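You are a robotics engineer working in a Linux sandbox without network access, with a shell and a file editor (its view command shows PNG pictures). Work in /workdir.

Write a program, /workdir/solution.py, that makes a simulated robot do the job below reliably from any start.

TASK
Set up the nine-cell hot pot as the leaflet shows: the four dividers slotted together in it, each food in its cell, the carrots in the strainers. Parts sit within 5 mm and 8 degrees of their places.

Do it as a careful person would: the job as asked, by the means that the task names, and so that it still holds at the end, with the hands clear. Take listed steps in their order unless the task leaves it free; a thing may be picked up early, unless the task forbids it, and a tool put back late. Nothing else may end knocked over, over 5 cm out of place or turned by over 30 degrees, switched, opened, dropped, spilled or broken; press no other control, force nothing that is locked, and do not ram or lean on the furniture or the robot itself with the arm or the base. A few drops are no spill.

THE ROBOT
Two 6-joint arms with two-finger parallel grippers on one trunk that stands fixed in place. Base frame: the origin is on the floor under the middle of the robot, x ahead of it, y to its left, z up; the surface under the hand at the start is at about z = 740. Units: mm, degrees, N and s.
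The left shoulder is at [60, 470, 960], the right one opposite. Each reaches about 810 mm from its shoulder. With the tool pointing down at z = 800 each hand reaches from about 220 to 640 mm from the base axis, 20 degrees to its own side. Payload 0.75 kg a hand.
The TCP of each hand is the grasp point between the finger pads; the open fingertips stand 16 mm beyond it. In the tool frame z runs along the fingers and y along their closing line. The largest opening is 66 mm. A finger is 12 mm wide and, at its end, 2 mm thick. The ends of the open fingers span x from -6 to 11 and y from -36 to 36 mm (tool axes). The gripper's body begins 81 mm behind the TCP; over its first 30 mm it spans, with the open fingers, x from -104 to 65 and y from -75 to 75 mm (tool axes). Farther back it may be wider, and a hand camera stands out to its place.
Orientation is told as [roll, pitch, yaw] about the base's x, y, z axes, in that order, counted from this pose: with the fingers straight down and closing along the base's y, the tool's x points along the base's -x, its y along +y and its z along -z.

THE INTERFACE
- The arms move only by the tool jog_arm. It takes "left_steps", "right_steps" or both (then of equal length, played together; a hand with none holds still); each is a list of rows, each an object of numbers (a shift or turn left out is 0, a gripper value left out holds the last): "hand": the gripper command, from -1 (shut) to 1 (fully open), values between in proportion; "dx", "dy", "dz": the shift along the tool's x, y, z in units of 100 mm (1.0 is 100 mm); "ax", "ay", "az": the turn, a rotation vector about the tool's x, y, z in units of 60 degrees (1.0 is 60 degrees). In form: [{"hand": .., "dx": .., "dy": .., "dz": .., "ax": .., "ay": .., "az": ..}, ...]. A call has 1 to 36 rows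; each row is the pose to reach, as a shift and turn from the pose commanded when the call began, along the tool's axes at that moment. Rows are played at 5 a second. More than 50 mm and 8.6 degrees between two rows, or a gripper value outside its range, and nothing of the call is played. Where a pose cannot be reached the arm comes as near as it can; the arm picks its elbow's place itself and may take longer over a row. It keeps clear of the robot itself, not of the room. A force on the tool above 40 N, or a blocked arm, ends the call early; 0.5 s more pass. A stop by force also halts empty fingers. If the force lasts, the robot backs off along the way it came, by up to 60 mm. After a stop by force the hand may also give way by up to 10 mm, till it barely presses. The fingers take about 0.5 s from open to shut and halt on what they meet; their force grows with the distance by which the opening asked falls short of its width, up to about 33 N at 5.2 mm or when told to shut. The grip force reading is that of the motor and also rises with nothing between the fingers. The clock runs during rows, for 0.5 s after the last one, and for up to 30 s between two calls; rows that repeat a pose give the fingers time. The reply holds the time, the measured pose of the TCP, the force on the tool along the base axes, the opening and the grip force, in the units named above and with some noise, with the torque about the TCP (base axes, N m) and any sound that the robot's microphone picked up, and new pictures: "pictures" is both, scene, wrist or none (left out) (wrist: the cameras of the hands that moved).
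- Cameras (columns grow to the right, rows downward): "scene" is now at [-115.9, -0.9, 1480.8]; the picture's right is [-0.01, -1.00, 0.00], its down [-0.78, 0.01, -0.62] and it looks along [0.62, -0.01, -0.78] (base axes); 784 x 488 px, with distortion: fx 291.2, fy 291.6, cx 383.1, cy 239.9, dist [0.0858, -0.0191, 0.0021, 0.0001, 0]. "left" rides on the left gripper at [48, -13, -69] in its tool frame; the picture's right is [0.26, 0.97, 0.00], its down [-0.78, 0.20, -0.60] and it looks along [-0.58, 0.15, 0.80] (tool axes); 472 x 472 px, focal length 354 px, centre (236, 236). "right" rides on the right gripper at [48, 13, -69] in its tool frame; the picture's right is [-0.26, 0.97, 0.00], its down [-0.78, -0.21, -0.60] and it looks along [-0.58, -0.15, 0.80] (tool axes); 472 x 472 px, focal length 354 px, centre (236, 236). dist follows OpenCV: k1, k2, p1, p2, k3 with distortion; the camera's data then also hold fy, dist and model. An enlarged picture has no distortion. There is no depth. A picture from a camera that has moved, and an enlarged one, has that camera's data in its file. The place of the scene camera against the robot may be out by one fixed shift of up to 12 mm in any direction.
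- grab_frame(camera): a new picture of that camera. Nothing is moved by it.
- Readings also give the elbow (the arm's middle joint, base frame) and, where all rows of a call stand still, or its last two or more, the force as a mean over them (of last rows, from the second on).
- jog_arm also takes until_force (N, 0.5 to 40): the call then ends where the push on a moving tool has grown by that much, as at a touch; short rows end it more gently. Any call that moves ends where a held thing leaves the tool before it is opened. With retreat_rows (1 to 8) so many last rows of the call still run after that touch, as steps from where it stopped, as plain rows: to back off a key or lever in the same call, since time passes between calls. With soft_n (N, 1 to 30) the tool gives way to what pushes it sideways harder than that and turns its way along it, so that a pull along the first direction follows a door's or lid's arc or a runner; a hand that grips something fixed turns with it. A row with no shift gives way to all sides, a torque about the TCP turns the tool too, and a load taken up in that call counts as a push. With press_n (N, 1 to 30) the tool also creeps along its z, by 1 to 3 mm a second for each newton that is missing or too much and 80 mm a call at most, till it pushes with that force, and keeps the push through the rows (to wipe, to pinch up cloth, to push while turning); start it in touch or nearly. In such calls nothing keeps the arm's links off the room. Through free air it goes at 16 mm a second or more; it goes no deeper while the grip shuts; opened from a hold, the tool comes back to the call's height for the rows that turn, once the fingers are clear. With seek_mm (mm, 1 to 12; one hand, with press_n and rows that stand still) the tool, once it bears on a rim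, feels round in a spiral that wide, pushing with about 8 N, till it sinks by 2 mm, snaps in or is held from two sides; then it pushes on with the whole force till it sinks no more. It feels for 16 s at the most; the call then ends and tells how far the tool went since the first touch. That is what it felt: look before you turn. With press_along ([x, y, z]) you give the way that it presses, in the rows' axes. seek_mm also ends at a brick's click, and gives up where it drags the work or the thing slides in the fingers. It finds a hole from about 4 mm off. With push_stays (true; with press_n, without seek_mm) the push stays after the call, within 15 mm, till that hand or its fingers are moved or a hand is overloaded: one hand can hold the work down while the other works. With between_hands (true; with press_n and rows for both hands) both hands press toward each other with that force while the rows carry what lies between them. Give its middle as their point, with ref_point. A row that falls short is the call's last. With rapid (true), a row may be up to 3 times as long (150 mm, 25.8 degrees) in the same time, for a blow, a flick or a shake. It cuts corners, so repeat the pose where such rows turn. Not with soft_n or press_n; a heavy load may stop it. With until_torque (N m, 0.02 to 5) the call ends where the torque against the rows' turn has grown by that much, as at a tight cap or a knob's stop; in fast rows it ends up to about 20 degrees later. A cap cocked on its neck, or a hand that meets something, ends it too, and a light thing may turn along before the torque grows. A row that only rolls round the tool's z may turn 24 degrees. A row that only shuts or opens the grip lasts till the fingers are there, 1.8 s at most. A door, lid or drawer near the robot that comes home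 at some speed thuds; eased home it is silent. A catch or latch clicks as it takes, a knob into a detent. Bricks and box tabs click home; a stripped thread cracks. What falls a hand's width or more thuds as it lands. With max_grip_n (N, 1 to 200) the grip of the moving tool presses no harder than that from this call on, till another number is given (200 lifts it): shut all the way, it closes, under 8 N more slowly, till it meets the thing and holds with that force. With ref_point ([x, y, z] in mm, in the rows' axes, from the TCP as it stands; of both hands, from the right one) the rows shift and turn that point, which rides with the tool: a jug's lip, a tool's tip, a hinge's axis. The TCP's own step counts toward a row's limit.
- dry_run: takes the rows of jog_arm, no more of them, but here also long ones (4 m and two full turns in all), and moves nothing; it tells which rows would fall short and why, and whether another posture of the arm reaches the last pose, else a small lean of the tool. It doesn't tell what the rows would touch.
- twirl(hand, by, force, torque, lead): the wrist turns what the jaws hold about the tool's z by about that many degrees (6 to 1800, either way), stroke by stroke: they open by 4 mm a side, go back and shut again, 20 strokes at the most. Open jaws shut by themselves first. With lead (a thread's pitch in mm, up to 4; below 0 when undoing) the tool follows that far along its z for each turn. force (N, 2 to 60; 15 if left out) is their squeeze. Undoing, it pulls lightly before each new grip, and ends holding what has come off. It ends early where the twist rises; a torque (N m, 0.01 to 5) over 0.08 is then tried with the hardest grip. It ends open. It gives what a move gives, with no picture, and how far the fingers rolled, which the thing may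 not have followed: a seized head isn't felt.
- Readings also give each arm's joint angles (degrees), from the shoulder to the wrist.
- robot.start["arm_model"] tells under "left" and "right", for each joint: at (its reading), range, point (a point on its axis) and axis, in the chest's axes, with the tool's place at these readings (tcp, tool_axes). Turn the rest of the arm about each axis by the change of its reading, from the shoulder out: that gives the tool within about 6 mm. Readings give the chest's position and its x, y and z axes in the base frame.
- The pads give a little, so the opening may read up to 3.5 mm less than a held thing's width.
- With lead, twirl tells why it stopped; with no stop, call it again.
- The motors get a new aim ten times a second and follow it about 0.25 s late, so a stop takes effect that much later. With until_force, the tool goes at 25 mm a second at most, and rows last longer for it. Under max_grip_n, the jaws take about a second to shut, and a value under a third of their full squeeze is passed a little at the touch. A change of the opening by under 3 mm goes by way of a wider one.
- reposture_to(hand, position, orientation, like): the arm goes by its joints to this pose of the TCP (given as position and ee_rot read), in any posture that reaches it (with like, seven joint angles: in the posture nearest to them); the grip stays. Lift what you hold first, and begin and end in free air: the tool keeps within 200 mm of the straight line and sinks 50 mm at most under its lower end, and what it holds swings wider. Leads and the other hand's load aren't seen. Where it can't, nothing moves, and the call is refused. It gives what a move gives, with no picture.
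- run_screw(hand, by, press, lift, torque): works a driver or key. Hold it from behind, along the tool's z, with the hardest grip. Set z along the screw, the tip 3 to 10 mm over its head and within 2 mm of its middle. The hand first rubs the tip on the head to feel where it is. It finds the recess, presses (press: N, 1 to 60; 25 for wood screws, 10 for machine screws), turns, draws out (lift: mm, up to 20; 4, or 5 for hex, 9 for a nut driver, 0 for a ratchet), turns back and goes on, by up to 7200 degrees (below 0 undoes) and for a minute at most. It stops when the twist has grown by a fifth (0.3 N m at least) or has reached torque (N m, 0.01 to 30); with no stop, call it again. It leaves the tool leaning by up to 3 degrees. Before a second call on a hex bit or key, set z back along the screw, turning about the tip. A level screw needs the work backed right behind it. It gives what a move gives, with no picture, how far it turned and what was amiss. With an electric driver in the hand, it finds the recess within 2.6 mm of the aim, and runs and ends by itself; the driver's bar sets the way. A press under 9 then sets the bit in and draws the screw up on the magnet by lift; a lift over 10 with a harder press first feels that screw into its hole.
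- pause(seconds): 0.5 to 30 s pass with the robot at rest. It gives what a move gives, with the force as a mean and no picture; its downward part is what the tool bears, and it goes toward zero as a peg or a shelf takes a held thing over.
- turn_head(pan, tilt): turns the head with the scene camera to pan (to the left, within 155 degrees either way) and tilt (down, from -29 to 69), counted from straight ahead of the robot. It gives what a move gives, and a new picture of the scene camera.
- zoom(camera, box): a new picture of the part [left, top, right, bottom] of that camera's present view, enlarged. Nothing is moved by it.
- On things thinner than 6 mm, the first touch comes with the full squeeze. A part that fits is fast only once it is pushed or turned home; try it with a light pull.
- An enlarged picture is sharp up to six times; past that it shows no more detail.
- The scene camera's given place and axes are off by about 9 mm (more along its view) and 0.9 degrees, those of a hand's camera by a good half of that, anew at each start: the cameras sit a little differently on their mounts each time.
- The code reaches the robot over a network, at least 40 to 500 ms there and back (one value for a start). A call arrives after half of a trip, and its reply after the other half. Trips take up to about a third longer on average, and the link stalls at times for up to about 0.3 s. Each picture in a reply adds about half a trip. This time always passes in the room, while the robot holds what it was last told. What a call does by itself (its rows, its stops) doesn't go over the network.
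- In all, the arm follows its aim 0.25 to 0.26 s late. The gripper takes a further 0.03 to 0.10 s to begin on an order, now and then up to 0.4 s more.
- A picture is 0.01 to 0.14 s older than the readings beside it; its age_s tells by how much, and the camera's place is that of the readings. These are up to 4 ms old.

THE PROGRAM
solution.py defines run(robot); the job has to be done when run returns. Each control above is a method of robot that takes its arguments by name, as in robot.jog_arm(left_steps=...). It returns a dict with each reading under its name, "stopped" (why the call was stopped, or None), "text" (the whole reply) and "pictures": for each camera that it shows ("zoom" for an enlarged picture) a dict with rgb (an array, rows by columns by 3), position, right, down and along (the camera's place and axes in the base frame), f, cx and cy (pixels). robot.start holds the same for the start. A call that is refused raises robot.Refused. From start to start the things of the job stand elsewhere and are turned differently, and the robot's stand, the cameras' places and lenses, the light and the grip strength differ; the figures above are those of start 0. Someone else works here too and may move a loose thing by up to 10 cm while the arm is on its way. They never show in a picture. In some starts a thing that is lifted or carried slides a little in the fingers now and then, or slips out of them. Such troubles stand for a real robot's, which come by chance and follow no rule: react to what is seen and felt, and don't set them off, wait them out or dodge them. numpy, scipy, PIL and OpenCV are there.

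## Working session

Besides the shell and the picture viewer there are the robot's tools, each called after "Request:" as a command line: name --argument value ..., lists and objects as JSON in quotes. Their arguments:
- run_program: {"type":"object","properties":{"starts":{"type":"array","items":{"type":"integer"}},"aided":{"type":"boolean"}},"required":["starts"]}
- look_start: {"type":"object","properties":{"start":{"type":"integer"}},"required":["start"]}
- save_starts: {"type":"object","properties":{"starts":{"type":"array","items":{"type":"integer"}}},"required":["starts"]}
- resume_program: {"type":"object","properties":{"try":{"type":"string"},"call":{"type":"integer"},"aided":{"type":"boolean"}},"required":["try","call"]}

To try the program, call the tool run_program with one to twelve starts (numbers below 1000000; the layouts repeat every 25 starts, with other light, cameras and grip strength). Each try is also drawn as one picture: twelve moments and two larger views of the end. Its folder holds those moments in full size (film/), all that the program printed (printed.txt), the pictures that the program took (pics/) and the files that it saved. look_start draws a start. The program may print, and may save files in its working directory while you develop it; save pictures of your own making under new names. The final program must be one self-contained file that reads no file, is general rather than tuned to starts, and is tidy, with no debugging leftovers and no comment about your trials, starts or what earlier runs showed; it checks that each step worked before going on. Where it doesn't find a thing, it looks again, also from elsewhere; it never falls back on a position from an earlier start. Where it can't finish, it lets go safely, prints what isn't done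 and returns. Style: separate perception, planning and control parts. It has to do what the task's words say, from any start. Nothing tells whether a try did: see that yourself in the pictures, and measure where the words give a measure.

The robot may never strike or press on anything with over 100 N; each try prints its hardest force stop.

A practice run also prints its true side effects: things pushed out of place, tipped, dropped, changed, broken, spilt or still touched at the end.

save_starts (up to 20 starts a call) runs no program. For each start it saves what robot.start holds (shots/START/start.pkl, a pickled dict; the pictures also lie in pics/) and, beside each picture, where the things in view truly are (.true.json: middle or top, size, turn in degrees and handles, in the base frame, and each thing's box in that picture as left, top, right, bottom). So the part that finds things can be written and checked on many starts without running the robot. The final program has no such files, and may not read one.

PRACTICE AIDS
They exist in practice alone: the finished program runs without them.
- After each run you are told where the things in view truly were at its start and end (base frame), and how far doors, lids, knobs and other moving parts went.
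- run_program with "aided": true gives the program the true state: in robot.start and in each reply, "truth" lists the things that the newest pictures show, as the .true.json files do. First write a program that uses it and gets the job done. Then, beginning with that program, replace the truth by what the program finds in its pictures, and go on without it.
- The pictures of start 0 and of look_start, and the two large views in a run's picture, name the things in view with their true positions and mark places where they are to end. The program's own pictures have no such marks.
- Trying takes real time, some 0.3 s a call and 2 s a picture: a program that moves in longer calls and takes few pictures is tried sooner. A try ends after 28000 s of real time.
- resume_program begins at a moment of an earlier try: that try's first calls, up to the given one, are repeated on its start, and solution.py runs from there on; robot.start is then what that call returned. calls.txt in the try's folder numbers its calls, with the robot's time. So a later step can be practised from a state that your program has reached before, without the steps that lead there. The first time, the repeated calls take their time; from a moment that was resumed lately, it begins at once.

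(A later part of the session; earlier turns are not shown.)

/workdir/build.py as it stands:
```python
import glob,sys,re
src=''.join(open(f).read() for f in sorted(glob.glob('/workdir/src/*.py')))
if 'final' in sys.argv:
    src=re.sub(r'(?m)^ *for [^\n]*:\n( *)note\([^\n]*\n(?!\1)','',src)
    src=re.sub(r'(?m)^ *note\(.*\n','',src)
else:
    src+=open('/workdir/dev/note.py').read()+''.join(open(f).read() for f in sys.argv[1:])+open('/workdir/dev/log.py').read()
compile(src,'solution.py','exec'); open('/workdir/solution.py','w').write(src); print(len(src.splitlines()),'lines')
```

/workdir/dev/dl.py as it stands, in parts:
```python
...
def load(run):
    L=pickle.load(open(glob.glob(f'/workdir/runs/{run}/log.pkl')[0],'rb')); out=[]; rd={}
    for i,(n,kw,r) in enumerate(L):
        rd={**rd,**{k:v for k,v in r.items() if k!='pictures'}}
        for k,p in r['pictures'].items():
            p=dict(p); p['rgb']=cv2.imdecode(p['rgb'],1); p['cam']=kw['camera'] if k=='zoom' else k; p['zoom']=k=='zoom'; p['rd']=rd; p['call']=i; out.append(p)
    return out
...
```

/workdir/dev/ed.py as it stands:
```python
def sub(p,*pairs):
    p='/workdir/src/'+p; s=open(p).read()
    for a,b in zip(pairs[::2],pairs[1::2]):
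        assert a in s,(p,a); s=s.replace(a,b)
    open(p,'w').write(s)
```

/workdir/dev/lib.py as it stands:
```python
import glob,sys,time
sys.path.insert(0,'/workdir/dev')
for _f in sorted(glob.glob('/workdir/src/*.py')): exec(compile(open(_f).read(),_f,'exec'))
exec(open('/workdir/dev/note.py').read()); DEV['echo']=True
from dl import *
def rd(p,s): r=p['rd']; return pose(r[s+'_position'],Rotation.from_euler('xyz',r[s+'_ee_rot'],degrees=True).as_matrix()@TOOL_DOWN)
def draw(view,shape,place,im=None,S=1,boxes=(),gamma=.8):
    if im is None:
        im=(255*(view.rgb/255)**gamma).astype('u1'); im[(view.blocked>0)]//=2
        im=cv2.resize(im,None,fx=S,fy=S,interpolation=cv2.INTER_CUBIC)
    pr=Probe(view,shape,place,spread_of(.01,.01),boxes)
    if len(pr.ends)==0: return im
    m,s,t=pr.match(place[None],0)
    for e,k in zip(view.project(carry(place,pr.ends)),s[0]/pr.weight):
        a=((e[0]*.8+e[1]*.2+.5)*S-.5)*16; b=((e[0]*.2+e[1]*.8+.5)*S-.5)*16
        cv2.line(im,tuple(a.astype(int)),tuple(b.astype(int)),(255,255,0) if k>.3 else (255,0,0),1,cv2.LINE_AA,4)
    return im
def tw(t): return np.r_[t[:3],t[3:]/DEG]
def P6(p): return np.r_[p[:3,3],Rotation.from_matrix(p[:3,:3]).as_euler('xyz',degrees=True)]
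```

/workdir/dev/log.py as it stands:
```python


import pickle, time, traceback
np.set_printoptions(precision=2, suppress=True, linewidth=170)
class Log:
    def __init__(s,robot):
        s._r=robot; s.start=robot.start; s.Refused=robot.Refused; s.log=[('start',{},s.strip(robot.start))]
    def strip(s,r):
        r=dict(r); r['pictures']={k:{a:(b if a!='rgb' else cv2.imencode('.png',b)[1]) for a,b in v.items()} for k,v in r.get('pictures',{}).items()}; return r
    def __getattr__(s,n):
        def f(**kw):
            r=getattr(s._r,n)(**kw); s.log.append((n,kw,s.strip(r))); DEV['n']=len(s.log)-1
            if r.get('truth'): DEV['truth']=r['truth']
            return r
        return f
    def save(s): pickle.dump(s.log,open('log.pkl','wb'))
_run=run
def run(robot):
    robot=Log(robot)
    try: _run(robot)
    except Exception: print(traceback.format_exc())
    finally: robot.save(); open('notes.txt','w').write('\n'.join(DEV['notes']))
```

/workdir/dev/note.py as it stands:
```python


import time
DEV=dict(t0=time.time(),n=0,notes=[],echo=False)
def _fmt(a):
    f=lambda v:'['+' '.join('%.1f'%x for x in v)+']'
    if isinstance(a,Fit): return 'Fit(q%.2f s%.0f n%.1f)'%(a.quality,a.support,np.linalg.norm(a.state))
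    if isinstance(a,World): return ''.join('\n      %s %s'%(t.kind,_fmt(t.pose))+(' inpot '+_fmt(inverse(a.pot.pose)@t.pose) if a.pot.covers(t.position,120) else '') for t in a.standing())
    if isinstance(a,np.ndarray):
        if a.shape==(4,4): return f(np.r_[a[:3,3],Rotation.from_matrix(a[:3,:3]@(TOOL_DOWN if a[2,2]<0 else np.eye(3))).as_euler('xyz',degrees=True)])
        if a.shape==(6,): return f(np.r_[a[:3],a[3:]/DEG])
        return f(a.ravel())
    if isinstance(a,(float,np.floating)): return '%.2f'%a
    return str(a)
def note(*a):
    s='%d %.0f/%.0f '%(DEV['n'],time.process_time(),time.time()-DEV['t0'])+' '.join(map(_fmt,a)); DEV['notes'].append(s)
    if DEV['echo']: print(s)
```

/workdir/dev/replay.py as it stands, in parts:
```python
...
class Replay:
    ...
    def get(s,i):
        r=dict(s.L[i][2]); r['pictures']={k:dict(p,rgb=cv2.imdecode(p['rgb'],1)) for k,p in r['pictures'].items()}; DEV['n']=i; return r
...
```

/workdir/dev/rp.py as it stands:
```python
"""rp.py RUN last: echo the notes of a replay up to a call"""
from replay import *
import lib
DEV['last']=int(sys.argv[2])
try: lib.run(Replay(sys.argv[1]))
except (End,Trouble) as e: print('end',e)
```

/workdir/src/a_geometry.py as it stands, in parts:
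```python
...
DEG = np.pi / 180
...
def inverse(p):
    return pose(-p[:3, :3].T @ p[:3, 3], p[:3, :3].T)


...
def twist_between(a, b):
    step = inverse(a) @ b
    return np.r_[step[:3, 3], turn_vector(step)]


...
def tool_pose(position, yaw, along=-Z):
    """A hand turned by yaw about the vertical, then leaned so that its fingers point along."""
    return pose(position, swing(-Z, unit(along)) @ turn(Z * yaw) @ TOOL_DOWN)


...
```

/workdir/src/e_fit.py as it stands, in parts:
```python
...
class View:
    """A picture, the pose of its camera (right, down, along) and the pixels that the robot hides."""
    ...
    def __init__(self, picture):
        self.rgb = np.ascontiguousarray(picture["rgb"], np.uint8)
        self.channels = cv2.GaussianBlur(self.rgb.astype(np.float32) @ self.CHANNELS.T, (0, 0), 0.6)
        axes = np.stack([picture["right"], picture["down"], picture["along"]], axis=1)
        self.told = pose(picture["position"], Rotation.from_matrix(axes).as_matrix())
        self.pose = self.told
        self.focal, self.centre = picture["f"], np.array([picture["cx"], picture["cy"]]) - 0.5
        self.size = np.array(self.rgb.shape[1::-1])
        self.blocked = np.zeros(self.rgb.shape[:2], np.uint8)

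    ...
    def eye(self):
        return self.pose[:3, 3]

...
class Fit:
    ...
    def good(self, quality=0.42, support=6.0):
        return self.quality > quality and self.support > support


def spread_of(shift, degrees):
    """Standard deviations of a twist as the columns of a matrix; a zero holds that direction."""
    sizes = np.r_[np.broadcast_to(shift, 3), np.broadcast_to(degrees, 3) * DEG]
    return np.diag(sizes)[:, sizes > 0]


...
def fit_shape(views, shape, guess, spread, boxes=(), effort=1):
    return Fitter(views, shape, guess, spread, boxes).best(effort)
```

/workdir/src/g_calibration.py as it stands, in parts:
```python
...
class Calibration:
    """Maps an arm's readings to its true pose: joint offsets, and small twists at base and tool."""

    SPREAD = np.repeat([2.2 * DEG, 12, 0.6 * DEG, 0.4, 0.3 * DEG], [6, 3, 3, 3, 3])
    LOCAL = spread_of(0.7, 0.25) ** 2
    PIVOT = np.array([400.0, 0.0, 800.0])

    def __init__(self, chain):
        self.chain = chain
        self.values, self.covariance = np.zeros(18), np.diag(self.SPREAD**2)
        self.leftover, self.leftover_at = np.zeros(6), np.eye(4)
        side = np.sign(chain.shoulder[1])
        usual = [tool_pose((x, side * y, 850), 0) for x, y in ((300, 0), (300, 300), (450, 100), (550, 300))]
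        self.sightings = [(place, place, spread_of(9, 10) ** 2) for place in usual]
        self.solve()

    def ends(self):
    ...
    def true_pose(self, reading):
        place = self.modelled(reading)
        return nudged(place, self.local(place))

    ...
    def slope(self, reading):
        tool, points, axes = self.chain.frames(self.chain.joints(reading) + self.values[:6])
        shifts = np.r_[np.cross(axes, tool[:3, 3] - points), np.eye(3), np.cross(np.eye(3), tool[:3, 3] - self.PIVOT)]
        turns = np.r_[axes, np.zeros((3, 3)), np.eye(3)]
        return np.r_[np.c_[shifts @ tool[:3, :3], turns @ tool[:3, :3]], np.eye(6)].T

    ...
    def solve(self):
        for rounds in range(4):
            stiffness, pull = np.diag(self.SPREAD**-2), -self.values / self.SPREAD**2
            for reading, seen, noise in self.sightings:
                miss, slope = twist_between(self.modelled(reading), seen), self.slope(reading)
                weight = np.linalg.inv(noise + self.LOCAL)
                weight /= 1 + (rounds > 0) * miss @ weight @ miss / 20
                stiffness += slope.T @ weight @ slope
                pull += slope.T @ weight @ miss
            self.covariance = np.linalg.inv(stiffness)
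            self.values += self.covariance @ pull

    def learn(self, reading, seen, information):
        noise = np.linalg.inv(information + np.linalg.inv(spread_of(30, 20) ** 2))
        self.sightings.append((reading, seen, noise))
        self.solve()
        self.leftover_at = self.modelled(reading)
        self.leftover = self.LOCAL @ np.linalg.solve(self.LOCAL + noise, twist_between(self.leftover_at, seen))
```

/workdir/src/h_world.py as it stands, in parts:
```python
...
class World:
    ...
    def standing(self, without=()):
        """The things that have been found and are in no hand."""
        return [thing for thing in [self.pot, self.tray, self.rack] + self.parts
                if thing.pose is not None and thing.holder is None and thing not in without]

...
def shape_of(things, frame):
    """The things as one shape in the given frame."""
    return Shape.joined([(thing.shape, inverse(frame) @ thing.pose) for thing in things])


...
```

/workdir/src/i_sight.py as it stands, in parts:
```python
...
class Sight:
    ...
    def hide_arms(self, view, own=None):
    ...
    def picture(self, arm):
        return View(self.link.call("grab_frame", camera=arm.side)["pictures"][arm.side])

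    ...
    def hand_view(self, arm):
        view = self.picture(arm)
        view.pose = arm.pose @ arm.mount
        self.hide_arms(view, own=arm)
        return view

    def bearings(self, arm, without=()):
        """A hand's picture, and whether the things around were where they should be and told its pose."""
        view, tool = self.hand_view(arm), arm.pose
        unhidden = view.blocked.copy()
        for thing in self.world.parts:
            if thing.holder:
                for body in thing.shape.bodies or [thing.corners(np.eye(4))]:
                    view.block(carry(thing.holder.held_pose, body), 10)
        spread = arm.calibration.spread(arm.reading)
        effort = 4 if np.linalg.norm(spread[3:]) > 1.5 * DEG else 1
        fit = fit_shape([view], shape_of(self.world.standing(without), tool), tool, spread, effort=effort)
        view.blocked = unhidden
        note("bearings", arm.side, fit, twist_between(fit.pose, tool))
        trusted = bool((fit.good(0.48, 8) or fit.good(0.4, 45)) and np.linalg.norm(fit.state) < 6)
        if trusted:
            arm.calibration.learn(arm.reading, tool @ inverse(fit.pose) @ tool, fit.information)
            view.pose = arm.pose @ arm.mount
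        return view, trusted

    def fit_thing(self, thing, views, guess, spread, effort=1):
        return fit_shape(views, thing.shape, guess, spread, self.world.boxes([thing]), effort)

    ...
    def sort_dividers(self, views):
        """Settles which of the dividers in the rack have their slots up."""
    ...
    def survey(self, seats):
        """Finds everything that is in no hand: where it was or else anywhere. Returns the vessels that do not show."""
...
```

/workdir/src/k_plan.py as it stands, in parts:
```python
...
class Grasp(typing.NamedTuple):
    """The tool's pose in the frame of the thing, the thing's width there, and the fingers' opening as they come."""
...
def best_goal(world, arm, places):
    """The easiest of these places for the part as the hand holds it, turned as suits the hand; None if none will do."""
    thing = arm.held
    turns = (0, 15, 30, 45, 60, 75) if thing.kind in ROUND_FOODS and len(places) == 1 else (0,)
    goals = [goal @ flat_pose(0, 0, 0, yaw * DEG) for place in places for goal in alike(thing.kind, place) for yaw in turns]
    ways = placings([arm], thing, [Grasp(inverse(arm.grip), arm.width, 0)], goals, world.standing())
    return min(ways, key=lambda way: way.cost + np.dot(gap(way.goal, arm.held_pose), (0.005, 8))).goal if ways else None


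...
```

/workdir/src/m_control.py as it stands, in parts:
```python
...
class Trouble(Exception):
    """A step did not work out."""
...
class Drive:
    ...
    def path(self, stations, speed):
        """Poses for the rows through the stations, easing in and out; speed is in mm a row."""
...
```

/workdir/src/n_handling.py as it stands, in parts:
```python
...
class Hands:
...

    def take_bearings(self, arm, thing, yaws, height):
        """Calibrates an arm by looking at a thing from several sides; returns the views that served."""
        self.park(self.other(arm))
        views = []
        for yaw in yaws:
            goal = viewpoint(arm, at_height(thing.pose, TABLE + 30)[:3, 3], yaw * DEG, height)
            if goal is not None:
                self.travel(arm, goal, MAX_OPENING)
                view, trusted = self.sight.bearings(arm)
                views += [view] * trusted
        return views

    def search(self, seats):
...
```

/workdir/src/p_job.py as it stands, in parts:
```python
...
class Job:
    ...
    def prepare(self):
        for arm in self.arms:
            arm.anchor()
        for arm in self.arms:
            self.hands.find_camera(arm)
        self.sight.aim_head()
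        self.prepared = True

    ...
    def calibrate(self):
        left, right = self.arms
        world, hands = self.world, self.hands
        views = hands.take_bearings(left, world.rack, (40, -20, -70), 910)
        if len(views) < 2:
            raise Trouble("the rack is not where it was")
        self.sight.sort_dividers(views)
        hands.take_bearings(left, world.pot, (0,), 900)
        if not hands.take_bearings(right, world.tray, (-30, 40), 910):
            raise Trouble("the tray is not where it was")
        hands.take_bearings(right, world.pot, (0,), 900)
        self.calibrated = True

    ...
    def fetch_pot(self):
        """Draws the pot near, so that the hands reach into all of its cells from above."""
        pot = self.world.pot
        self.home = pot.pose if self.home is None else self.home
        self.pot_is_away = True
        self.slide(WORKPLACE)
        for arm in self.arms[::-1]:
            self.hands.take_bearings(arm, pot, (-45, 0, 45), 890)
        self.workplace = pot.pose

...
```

View /workdir/pics/a.png

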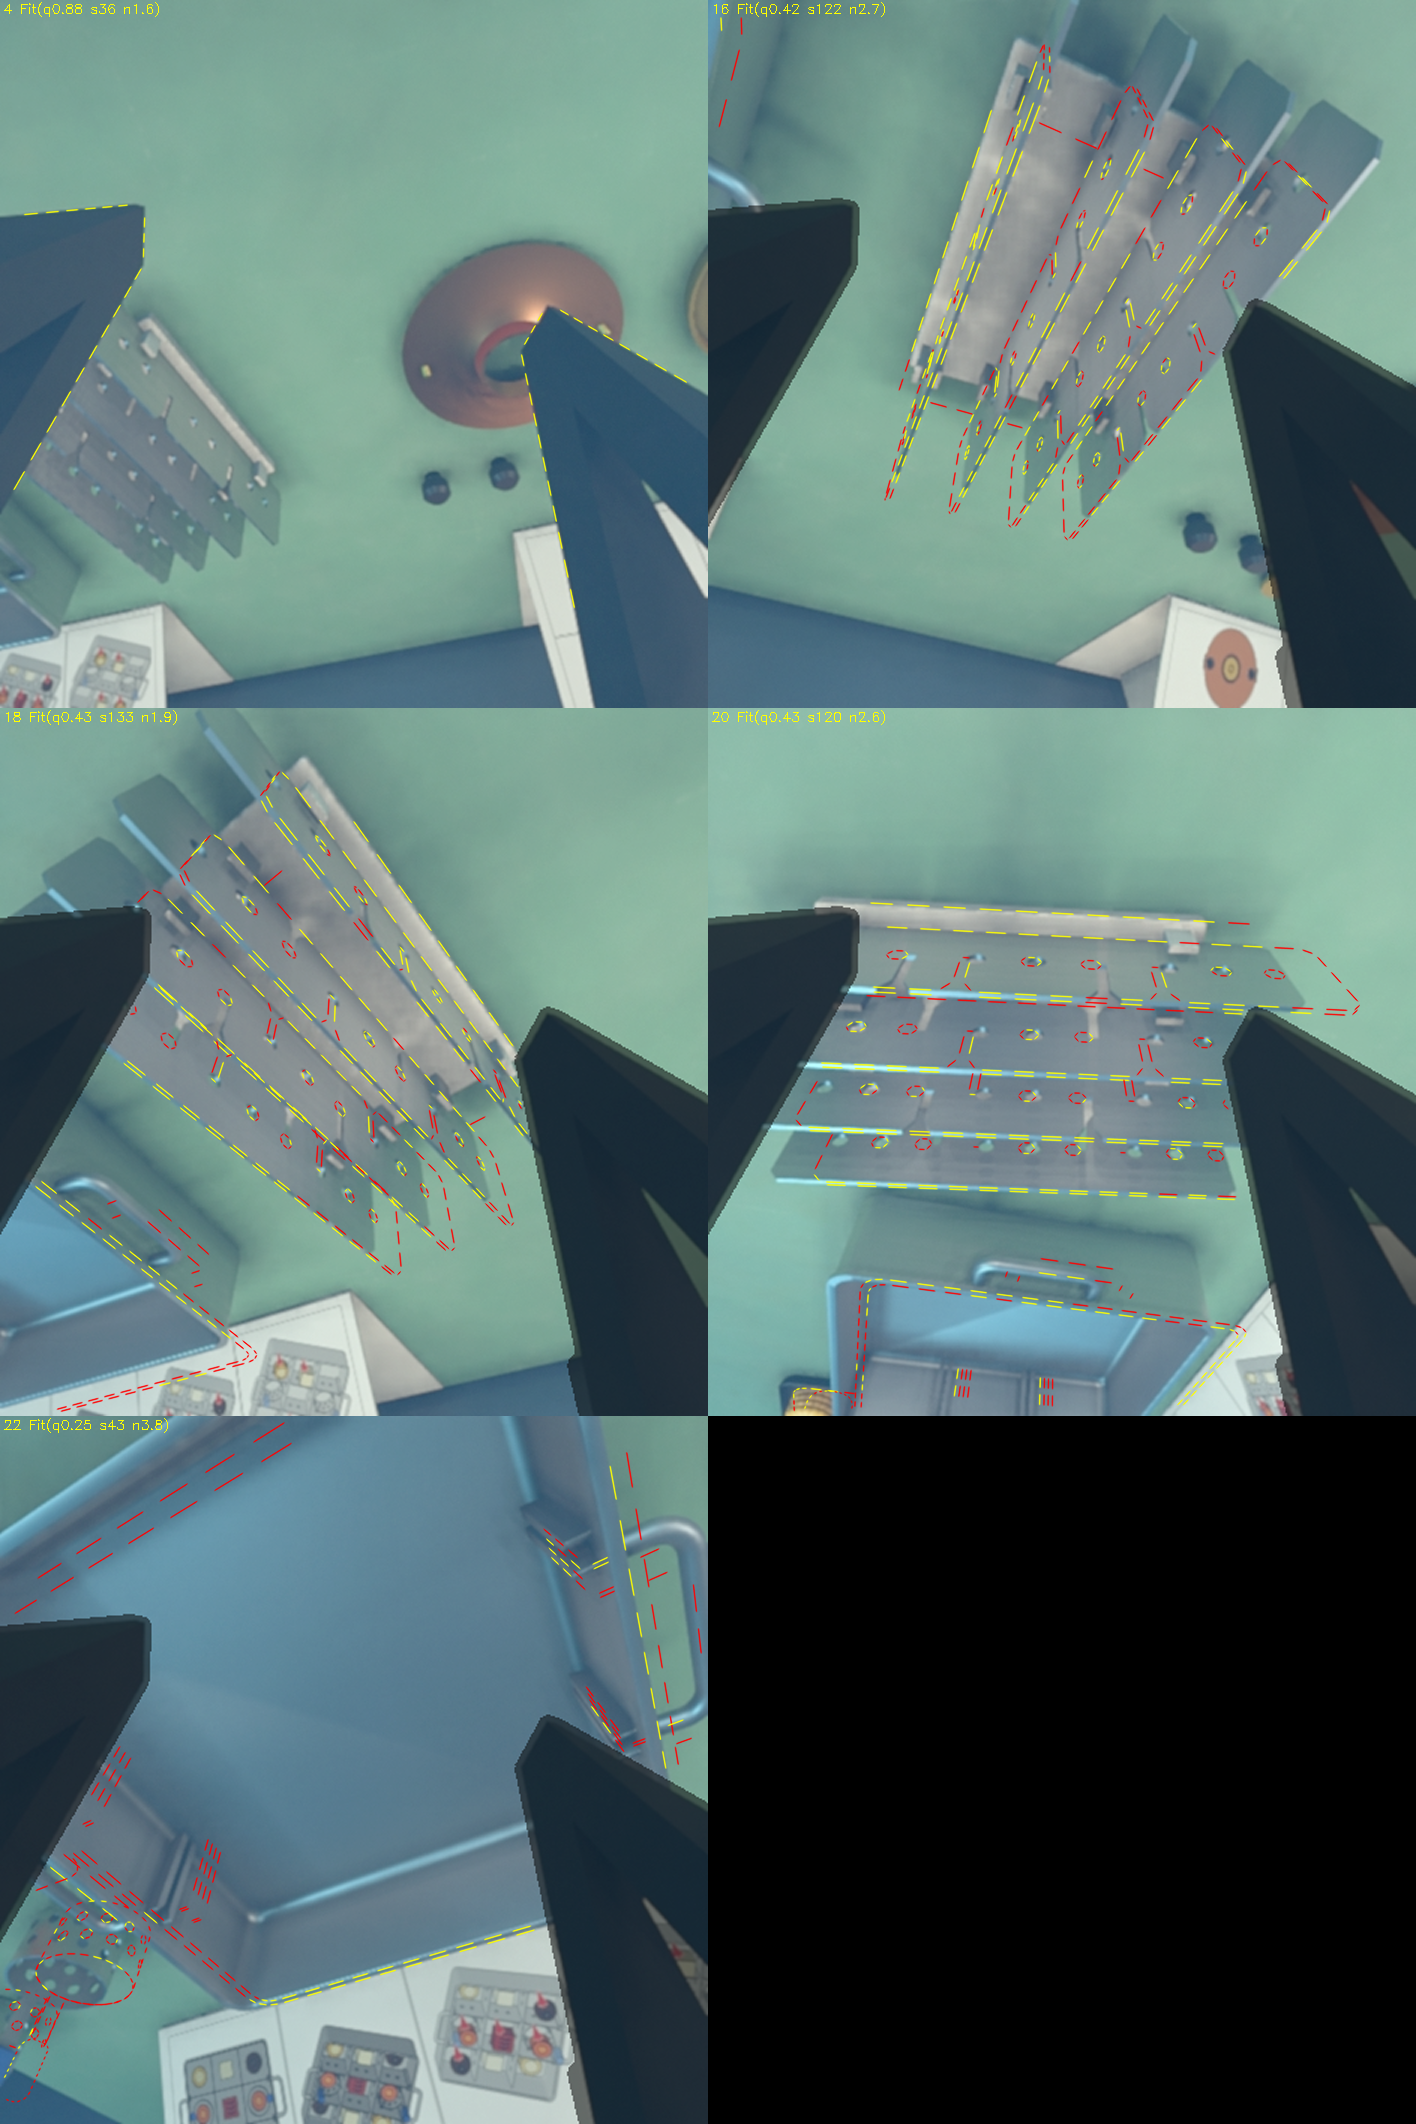

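```bash
cd /workdir && for d in runs/0{1,2}*; do [ -f $d/notes.txt ] || continue; echo "$(basename $d) $(grep -m1 'bearings left' $d/notes.txt | cut -d' ' -f5-) $(grep -m4 'bearings left' $d/notes.txt | tail -1| cut -d' ' -f5) | $(grep -m1 'bearings right' $d/notes.txt| cut -d' ' -f5-)"; done | awk '{k=$1; sub(/.*_/,"",k); a[k]=$0} END{for(k in a)print a[k]}' | sort -t t -k3 -n; ls shots | wc -l; ls shots | tr '\n' ' '
```

```text
014_start0 Fit(q0.64 s172 n1.9) [-2.8 1.1 0.3 -0.8 -3.6 1.5] Fit(q0.71 | Fit(q0.72 s217 n1.7) [-2.5 1.7 2.5 2.5 -0.4 -2.0]
015_start1 Fit(q0.59 s173 n3.2) [-13.7 3.3 -0.0 -1.7 -1.9 0.2] Fit(q0.60 | Fit(q0.69 s219 n3.3) [-14.1 3.8 1.0 1.5 1.2 0.1]
015_start2 Fit(q0.61 s140 n4.7) [5.2 -17.0 -0.1 0.4 -3.4 4.3] Fit(q0.64 | Fit(q0.77 s226 n2.3) [2.2 -10.4 1.0 0.4 -0.2 0.6]
014_start3 Fit(q0.60 s182 n1.9) [5.6 -1.5 -0.5 0.5 -0.2 -3.0] Fit(q0.65 | Fit(q0.77 s234 n1.4) [0.6 -1.8 0.7 0.5 -1.7 -2.8]
014_start4 Fit(q0.72 s183 n3.7) [-10.7 7.7 0.6 -2.6 1.4 -3.6] Fit(q0.76 | Fit(q0.77 s237 n3.2) [-9.1 1.3 -0.1 -0.9 3.8 -1.4]
014_start5 Fit(q0.44 s122 n3.4) [-0.4 10.2 0.6 -2.5 -4.3 4.2] Fit(q0.67 | Fit(q0.78 s232 n3.9) [-14.5 11.6 0.7 -0.5 0.1 -0.7]
023_start6 Fit(q0.62 s179 n3.3) [-1.6 -10.9 0.6 -0.3 0.3 -5.6] Fit(q0.66 | Fit(q0.18 s53 n3.0) [4.2 10.9 -3.3 2.7 2.0 -0.6]
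015_start7 Fit(q0.70 s183 n2.7) [-1.6 -10.4 -0.6 0.7 -2.2 -0.4] Fit(q0.75 | Fit(q0.77 s231 n2.7) [-1.0 -5.6 0.9 -0.3 1.0 5.5]
015_start8 Fit(q0.64 s188 n2.1) [-7.0 7.2 0.3 -0.0 0.1 -0.1] Fit(q0.67 | Fit(q0.74 s238 n2.9) [-7.8 9.0 2.7 2.0 -1.1 -2.6]
023_start9 Fit(q0.61 s148 n3.5) [-5.4 14.6 -0.6 0.2 0.5 1.5] Fit(q0.69 | Fit(q0.73 s227 n3.4) [-6.3 14.0 0.8 1.1 0.6 -0.6]
015_start10 Fit(q0.60 s176 n4.4) [-11.2 -16.3 -1.6 -0.2 2.8 -1.4] Fit(q0.65 | Fit(q0.70 s203 n4.5) [-14.1 -13.1 1.5 2.1 -1.5 0.8]
015_start11 Fit(q0.71 s199 n3.2) [-9.9 5.9 0.6 -2.0 1.2 2.8] Fit(q0.74 | Fit(q0.79 s244 n2.4) [-5.1 6.3 0.8 1.6 -0.0 2.2]
015_start12 Fit(q0.65 s194 n4.3) [15.5 9.2 -0.5 2.8 0.3 -3.8] Fit(q0.68 | Fit(q0.77 s220 n4.2) [12.7 6.5 1.6 0.8 -2.0 -5.8]
023_start13 Fit(q0.63 s183 n4.0) [-0.7 14.9 -0.7 2.0 2.9 -2.4] Fit(q0.67 | Fit(q0.74 s218 n3.9) [-6.0 12.2 0.8 0.0 0.2 -6.1]
015_start14 Fit(q0.57 s167 n3.2) [3.7 13.5 0.1 1.3 -0.3 -3.2] Fit(q0.62 | Fit(q0.75 s217 n3.3) [4.7 10.2 -0.8 -2.5 3.7 3.4]
015_start15 Fit(q0.70 s152 n2.2) [-8.1 -2.6 0.1 -0.2 1.1 -2.3] Fit(q0.77 | Fit(q0.72 s220 n2.7) [-9.5 1.7 0.5 -2.7 -0.2 -1.9]
023_start17 Fit(q0.58 s157 n1.7) [-4.2 -4.6 -1.4 0.0 1.2 1.3] Fit(q0.61 | Fit(q0.76 s235 n1.5) [2.3 -1.1 0.7 -2.4 0.6 2.0]
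024_start18 Fit(q0.63 s177 n2.5) [8.7 6.9 -0.6 0.5 2.0 -1.1] Fit(q0.66 | Fit(q0.72 s214 n2.2) [8.7 -1.6 2.1 2.2 0.3 -1.1]
024_start19 Fit(q0.69 s172 n4.6) [7.0 -19.8 -0.4 1.8 1.8 -3.1] Fit(q0.75 | Fit(q0.18 s52 n2.1) [-6.0 3.1 -5.2 1.6 1.2 -0.4]
024_start20 Fit(q0.71 s183 n1.9) [4.9 7.3 0.1 0.2 0.5 0.2] Fit(q0.75 | Fit(q0.76 s214 n2.2) [7.0 4.4 0.9 1.0 -1.2 -1.7]
024_start21 Fit(q0.68 s172 n2.0) [2.7 -3.5 -0.6 2.0 3.0 -1.3] Fit(q0.71 | Fit(q0.71 s220 n2.0) [-3.6 -5.6 1.7 -0.8 0.1 3.1]
024_start22 Fit(q0.42 s122 n2.7) [6.9 -3.3 -1.2 -2.1 -2.6 -0.6] Fit(q0.25 | Fit(q0.70 s224 n4.1) [-15.6 -6.5 1.2 1.6 2.1 -1.7]
024_start23 Fit(q0.56 s141 n5.6) [16.3 -14.3 0.2 -4.4 -1.7 0.0] Fit(q0.21 | Fit(q0.74 s225 n2.2) [3.5 8.0 -0.4 -0.5 2.4 2.1]
25
0 1 10 11 12 13 14 15 16 17 18 19 2 20 21 22 23 24 3 4 5 6 7 8 9 
```

```bash
cd /workdir/dev && cat ed.py && cat > /tmp/e1.py <<'E'
from ed import sub
sub('k_plan.py','Grasp(inverse(arm.grip), arm.width, 0)','Grasp(inverse(arm.grip), arm.width, arm.width, 0)')
sub('g_calibration.py','''    SPREAD = np.repeat([2.2 * DEG, 12, 0.6 * DEG, 0.4, 0.3 * DEG], [6, 3, 3, 3, 3])
''','''    SPREAD = np.repeat([2.2 * DEG, 9, 3, 0.6 * DEG, 0.4, 0.3 * DEG], [6, 2, 1, 3, 3, 3])
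''','''        self.values, self.covariance = np.zeros(18), np.diag(self.SPREAD**2)
        self.leftover, self.leftover_at = np.zeros(6), np.eye(4)
        side = np.sign(chain.shoulder[1])
        usual = [tool_pose((x, side * y, 850), 0) for x, y in ((300, 0), (300, 300), (450, 100), (550, 300))]
        self.sightings = [(place, place, spread_of(9, 10) ** 2) for place in usual]
        self.solve()
''','''        self.values, self.sightings = np.zeros(18), []
        self.leftover, self.leftover_at = np.zeros(6), np.eye(4)
        self.prior = np.diag(self.SPREAD**-2) + self.near_readings()
        self.covariance = np.linalg.inv(self.prior)

    def near_readings(self):
        """What is known of the joint offsets beforehand: together they shift the fingertips by millimetres only."""
        side = np.sign(self.chain.shoulder[1])
        usual = [tool_pose((x, side * y, 850), 0) for x, y in ((300, 0), (300, 300), (450, 100), (550, 300))]
        shifts = np.concatenate([self.slope(place)[:3] for place in usual]) * (np.arange(18) < 6) / 7
        return shifts.T @ shifts
''','''stiffness, pull = np.diag(self.SPREAD**-2), -self.values / self.SPREAD**2''','''stiffness, pull = self.prior.copy(), -self.prior @ self.values''')
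sub('i_sight.py','''        view = self.picture(arm)
        view.pose = arm.pose @ arm.mount
        self.hide_arms(view, own=arm)
        return view
''','''        view = self.picture(arm)
        view.pose, view.reading = arm.pose @ arm.mount, arm.reading
        self.hide_arms(view, own=arm)
        return view

    def register(self, arm, view, without=()):
        """Lets an arm's calibration learn from its hand's picture; tells whether things were where they should be."""
        tool, spread = arm.calibration.true_pose(view.reading), arm.calibration.spread(view.reading)
        view.pose = tool @ arm.mount
        effort = 4 if np.linalg.norm(spread[3:]) > 1.5 * DEG else 1
        fit = fit_shape([view], shape_of(self.world.standing(without), tool), tool, spread, effort=effort)
        note("bearings", arm.side, fit, twist_between(fit.pose, tool))
        trusted = bool((fit.good(0.48, 8) or fit.good(0.4, 45)) and np.linalg.norm(fit.state) < 6)
        if trusted:
            arm.calibration.learn(view.reading, tool @ inverse(fit.pose) @ tool, fit.information)
            view.pose = arm.calibration.true_pose(view.reading) @ arm.mount
        return trusted

    def calibrate(self, arm, views):
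        """Starts an arm's calibration. A first fit may slip along repeating edges, so the views lead in turn until all agree."""
        for first in range(len(views)):
            if all(self.register(arm, view) for view in views[first:] + views[:first]):
                return True
            arm.calibration = Calibration(arm.chain)
        return False
''','''        view, tool = self.hand_view(arm), arm.pose
''','''        view = self.hand_view(arm)
''','''        spread = arm.calibration.spread(arm.reading)
        effort = 4 if np.linalg.norm(spread[3:]) > 1.5 * DEG else 1
        fit = fit_shape([view], shape_of(self.world.standing(without), tool), tool, spread, effort=effort)
        view.blocked = unhidden
        note("bearings", arm.side, fit, twist_between(fit.pose, tool))
        trusted = bool((fit.good(0.48, 8) or fit.good(0.4, 45)) and np.linalg.norm(fit.state) < 6)
        if trusted:
            arm.calibration.learn(arm.reading, tool @ inverse(fit.pose) @ tool, fit.information)
            view.pose = arm.pose @ arm.mount
''','''        trusted = self.register(arm, view, without)
        view.blocked = unhidden
''')
sub('e_fit.py','''        self.pose = self.told
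''','''        self.pose, self.reading = self.told, None
''')
E
PYTHONPATH=. python /tmp/e1.py
cat > first.py <<'E'
"""first.py: caches the state after the first survey and the calibration views of each run"""
from replay import *
import lib, multiprocessing as mp
def state(run):
    f=f'/tmp/first_{run}.pkl'
    R=Replay(run); job=lib.Job(R); DEV['echo']=False
    if os.path.exists(f):
        poses,mounts=pickle.load(open(f,'rb'))
        for t,p in zip([job.world.pot,job.world.tray,job.world.rack]+job.world.parts,poses): t.pose=p
        for a,m in zip(job.arms,mounts): a.mount=m
    else:
        job.prepare(); job.survey()
        pickle.dump(([t.pose for t in [job.world.pot,job.world.tray,job.world.rack]+job.world.parts],[a.mount for a in job.arms]),open(f,'wb'))
    views={'left':[],'right':[]}
    for i in range(len(R.L)):
        r=R.get(i); job.link.readings.update(r)
        if R.L[i][0]=='grab_frame' and i>12:
            c=R.L[i][1]['camera']; arm=job.arms[c=='right']
            job.sight.picture=lambda a:lib.View(r['pictures'][c]); views[c].append(job.sight.hand_view(arm))
            if len(views['right'])==3: break
    return job,views
def one(run):
    job,views=state(run); out=run
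    for arm in job.arms:
        out+=' | '
        for v in views[arm.side]:
            arm.calibration=lib.Calibration(arm.chain); t=time.process_time(); job.sight.register(arm,v); w=DEV['notes'][-1].split(); out+=' '+w[4][5:]+'/'+w[6][1:-1]
    return out+' %.1fs'%(time.process_time()-t)
RUNS='014_start0 015_start1 015_start2 014_start3 014_start4 014_start5 023_start6 015_start7 015_start8 023_start9 015_start10 015_start11 015_start12 023_start13 015_start14 015_start15 023_start17 024_start18 024_start19 024_start20 024_start21 024_start22 024_start23'.split()
if __name__=='__main__':
    with mp.Pool(2) as p:
        for o in p.imap(one,RUNS): print(o,flush=True)
E
export OMP_NUM_THREADS=1 OPENBLAS_NUM_THREADS=1; time python first.py | grep -v "^  "
```

```text
def sub(p,*pairs):
    p='/workdir/src/'+p; s=open(p).read()
    for a,b in zip(pairs[::2],pairs[1::2]):
        assert a in s,(p,a); s=s.replace(a,b)
    open(p,'w').write(s)
014_start0 |  0.64/2.0 0.64/1.9 0.67/1.8 0.72/2.0 |  0.72/1.7 0.67/1.4 0.59/1.8 0.6s
015_start1 |  0.59/2.0 0.61/1.8 0.59/1.6 0.60/2.0 |  0.69/2.0 0.65/2.0 0.63/2.1 0.5s
015_start2 |  0.61/3.0 0.58/2.9 0.63/2.7 0.64/2.9 |  0.77/1.2 0.72/1.4 0.72/1.2 0.4s
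014_start3 |  0.60/1.4 0.60/1.3 0.63/1.3 0.65/1.4 |  0.77/1.2 0.73/1.2 0.68/1.1 0.4s
014_start4 |  0.72/2.9 0.71/2.8 0.71/2.7 0.76/3.0 |  0.77/2.8 0.71/2.7 0.66/3.0 0.5s
014_start5 |  0.43/2.9 0.59/3.5 0.69/3.6 0.68/3.3 |  0.78/1.9 0.73/1.9 0.74/1.8 0.4s
023_start6 |  0.62/2.6 0.59/2.6 0.67/2.7 0.66/2.7 |  0.78/3.0 0.74/2.9 0.74/3.0 0.3s
015_start7 |  0.70/1.8 0.68/2.1 0.71/2.4 0.75/2.0 |  0.77/2.2 0.72/2.1 0.70/2.2 0.5s
015_start8 |  0.64/1.0 0.63/1.1 0.69/1.2 0.67/1.1 |  0.74/1.8 0.70/1.6 0.67/1.8 0.5s
023_start9 |  0.61/1.9 0.63/1.9 0.69/2.0 0.69/1.8 |  0.73/1.9 0.67/1.6 0.62/1.7 0.5s
015_start10 |  0.61/2.8 0.60/2.8 0.62/2.8 0.65/2.8 |  0.70/2.6 0.66/2.6 0.64/2.7 0.5s
015_start11 |  0.71/2.3 0.64/2.0 0.72/2.1 0.74/2.4 |  0.79/1.9 0.74/1.9 0.76/1.9 0.4s
015_start12 |  0.65/2.7 0.64/2.7 0.68/2.6 0.67/3.0 |  0.77/2.7 0.71/2.7 0.71/2.8 0.6s
023_start13 |  0.63/2.5 0.62/2.7 0.65/2.8 0.67/2.7 |  0.74/2.9 0.68/2.8 0.64/2.9 0.4s
015_start14 |  0.57/2.0 0.60/2.2 0.60/2.3 0.61/2.2 |  0.75/2.5 0.72/2.6 0.70/2.5 0.5s
015_start15 |  0.70/1.4 0.74/1.3 0.69/1.2 0.77/1.5 |  0.72/2.3 0.67/2.6 0.55/2.2 0.5s
023_start17 |  0.58/1.3 0.57/1.1 0.62/1.2 0.61/1.1 |  0.76/1.4 0.71/1.5 0.68/1.1 0.4s
024_start18 |  0.63/1.6 0.62/1.5 0.64/1.6 0.67/1.5 |  0.72/1.7 0.68/1.5 0.64/1.6 0.4s
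024_start19 |  0.69/2.6 0.71/2.6 0.75/2.6 0.75/2.5 |  0.80/3.4 0.74/3.2 0.75/3.4 0.5s
024_start20 |  0.71/1.0 0.70/1.1 0.75/1.0 0.75/1.0 |  0.76/1.2 0.72/1.2 0.67/1.2 0.4s
024_start21 |  0.68/1.9 0.66/1.8 0.68/1.8 0.71/1.7 |  0.72/1.4 0.66/1.4 0.59/1.3 0.4s
024_start22 |  0.58/2.8 0.60/2.9 0.61/3.0 0.57/3.0 |  0.70/2.7 0.68/2.5 0.65/2.9 0.4s
024_start23 |  0.70/3.3 0.67/3.4 0.70/3.4 0.69/3.2 |  0.74/1.7 0.67/1.8 0.60/1.8 0.4s
real	4m7.379s
user	7m50.729s
sys	0m1.918s
```

```bash
cd /workdir/dev && cat > /tmp/e2.py <<'E'
from ed import sub
sub('n_handling.py','''    def take_bearings(self, arm, thing, yaws, height):
        """Calibrates an arm by looking at a thing from several sides; returns the views that served."""
''','''    def look_around(self, arm, thing, yaws, height):
        """A hand's pictures of a thing from several sides."""
''','''                view, trusted = self.sight.bearings(arm)
                views += [view] * trusted
        return views
''','''                views.append(self.sight.hand_view(arm))
        return views
''')
sub('p_job.py','''        left, right = self.arms
        world, hands = self.world, self.hands
        views = hands.take_bearings(left, world.rack, (40, -20, -70), 910)
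        if len(views) < 2:
            raise Trouble("the rack is not where it was")
        self.sight.sort_dividers(views)
        hands.take_bearings(left, world.pot, (0,), 900)
        if not hands.take_bearings(right, world.tray, (-30, 40), 910):
            raise Trouble("the tray is not where it was")
        hands.take_bearings(right, world.pot, (0,), 900)
''','''        """Each hand looks at what stands on its side and at the pot, to learn where it truly is."""
        world, hands = self.world, self.hands
        for arm, vessel, yaws in zip(self.arms, (world.rack, world.tray), ((40, -20, -70), (-30, 40))):
            views = hands.look_around(arm, vessel, yaws, 910)
            if not self.sight.calibrate(arm, hands.look_around(arm, world.pot, (0,), 900) + views):
                raise Trouble(f"the pot or the {vessel.kind} is not where it was")
            if vessel is world.rack:
                self.sight.sort_dividers(views)
''','''            self.hands.take_bearings(arm, pot, (-45, 0, 45), 890)
''','''            for view in self.hands.look_around(arm, pot, (-45, 0, 45), 890):
                self.sight.register(arm, view)
''')
E
PYTHONPATH=. python /tmp/e2.py; grep -n take_bearings ../src/*; cat x_perturb.py; export OMP_NUM_THREADS=1; (timeout 400 python rp.py 023_start17 400 2>&1 | grep -v standing | cut -c1-150 | tail -30); cat nud.py; which pyflakes flake8 pylint; python -c "import pyflakes"
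```

```text
_pm=plan_move
def plan_move(world,arms,seat):
    m=_pm(world,arms,seat)
    if m and seat.kind in ("carrot","corn") and not seat.occupant(world) and world.pot.covers(m.goal[:3,3],POT_WALL):
        a=np.random.uniform(0,6.3); r=4.5 if seat.kind in("carrot","strainer") else 6
        m=m._replace(goal=shifted(m.goal,r*np.array([np.cos(a),np.sin(a),0]))@flat_pose(0,0,0,9*DEG*(seat.kind=="soup")))
    return m
   (skipped 371 grab_frame )
   (skipped 372 jog_arm )
   (skipped 373 jog_arm )
   (skipped 374 jog_arm )
   (skipped 375 jog_arm )
   (skipped 376 jog_arm )
   (skipped 377 grab_frame )
   (skipped 378 jog_arm )
   (skipped 379 grab_frame )
   (skipped 380 jog_arm )
   (skipped 381 jog_arm )
   (skipped 382 jog_arm )
   (skipped 383 jog_arm )
   (skipped 385 grab_frame )
   (skipped 386 jog_arm )
   (skipped 387 jog_arm )
   (skipped 388 jog_arm )
   (skipped 389 jog_arm )
   (skipped 390 jog_arm )
   (skipped 391 grab_frame )
   (skipped 392 jog_arm )
   (skipped 393 jog_arm )
   (skipped 394 grab_frame )
   (skipped 395 jog_arm )
   (skipped 396 jog_arm )
   (skipped 397 jog_arm )
   (skipped 398 jog_arm )
   (skipped 399 jog_arm )
   (skipped 400 jog_arm )
end 
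import pickle,sys,glob,re,numpy as np
np.set_printoptions(precision=1,suppress=True)
NAME={'tofu':'tofu cube','soup':'soup base block','corn':'corn round','carrot':'carrot round','mushroom':'shiitake mushroom','strainer':'strainer'}
for d in sorted(glob.glob('../runs/'+sys.argv[1])):
    L=pickle.load(open(d+'/log.pkl','rb')); notes=[l.split() for l in open(d+'/notes.txt') if l[0]!=' ']
    for a,n in enumerate(notes):
        if n[2]=='nudge':
            kind=n[4]; cell=np.array([int(n[7][1:-1]),int(n[8][:-1])]); side=n[9]
            b=next(k for k in range(a,len(notes)) if notes[k][2] in('misfit','TROUBLE')); i,j=int(n[0]),int(notes[b][0])
            def get(k,kind=kind):
                T=L[k][2].get('truth') or []
                pot=[t for t in T if t['name']=='square pot']
                if not pot: return None
                pot=pot[0]
                for t in T:
                    z=(complex(*t['centre'][:2])-complex(*pot['centre'][:2])-2.5*(kind=='strainer')*np.exp(1j*np.radians(t['yaw'])))*np.exp(-1j*np.radians(pot['yaw']+90))-76*complex(*cell)
                    if t['name']==NAME[kind] and abs(z)<25: return '%.0f,%.0f'%(z.real,z.imag)
            gos={int(m[0]):','.join(m[m.index('off')+1:-1]) for m in notes[a:b] if m[2]=='go'}
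            ks=[k for k in sorted(gos)][2:]
            print(d[12:],i,kind,cell,side[0],get(i+1),' '.join('| %s f%.0f %s'%(gos[k],L[k][2][side+'_wrist_force'][2],get(k)) for k in ks),'S',get(j,'strainer') if kind=='carrot' else '',notes[b][-1])which: no pyflakes in (/usr/local/sbin:/usr/local/bin:/usr/sbin:/usr/bin:/sbin:/bin)
which: no flake8 in (/usr/local/sbin:/usr/local/bin:/usr/sbin:/usr/bin:/sbin:/bin)
which: no pylint in (/usr/local/sbin:/usr/local/bin:/usr/sbin:/usr/bin:/sbin:/bin)
Traceback (most recent call last):
  File "<string>", line 1, in <module>
    import pyflakes
ModuleNotFoundError: No module named 'pyflakes'
```

```bash
cd /workdir && python build.py dev/x_perturb.py
```

```text
2255 lines
```

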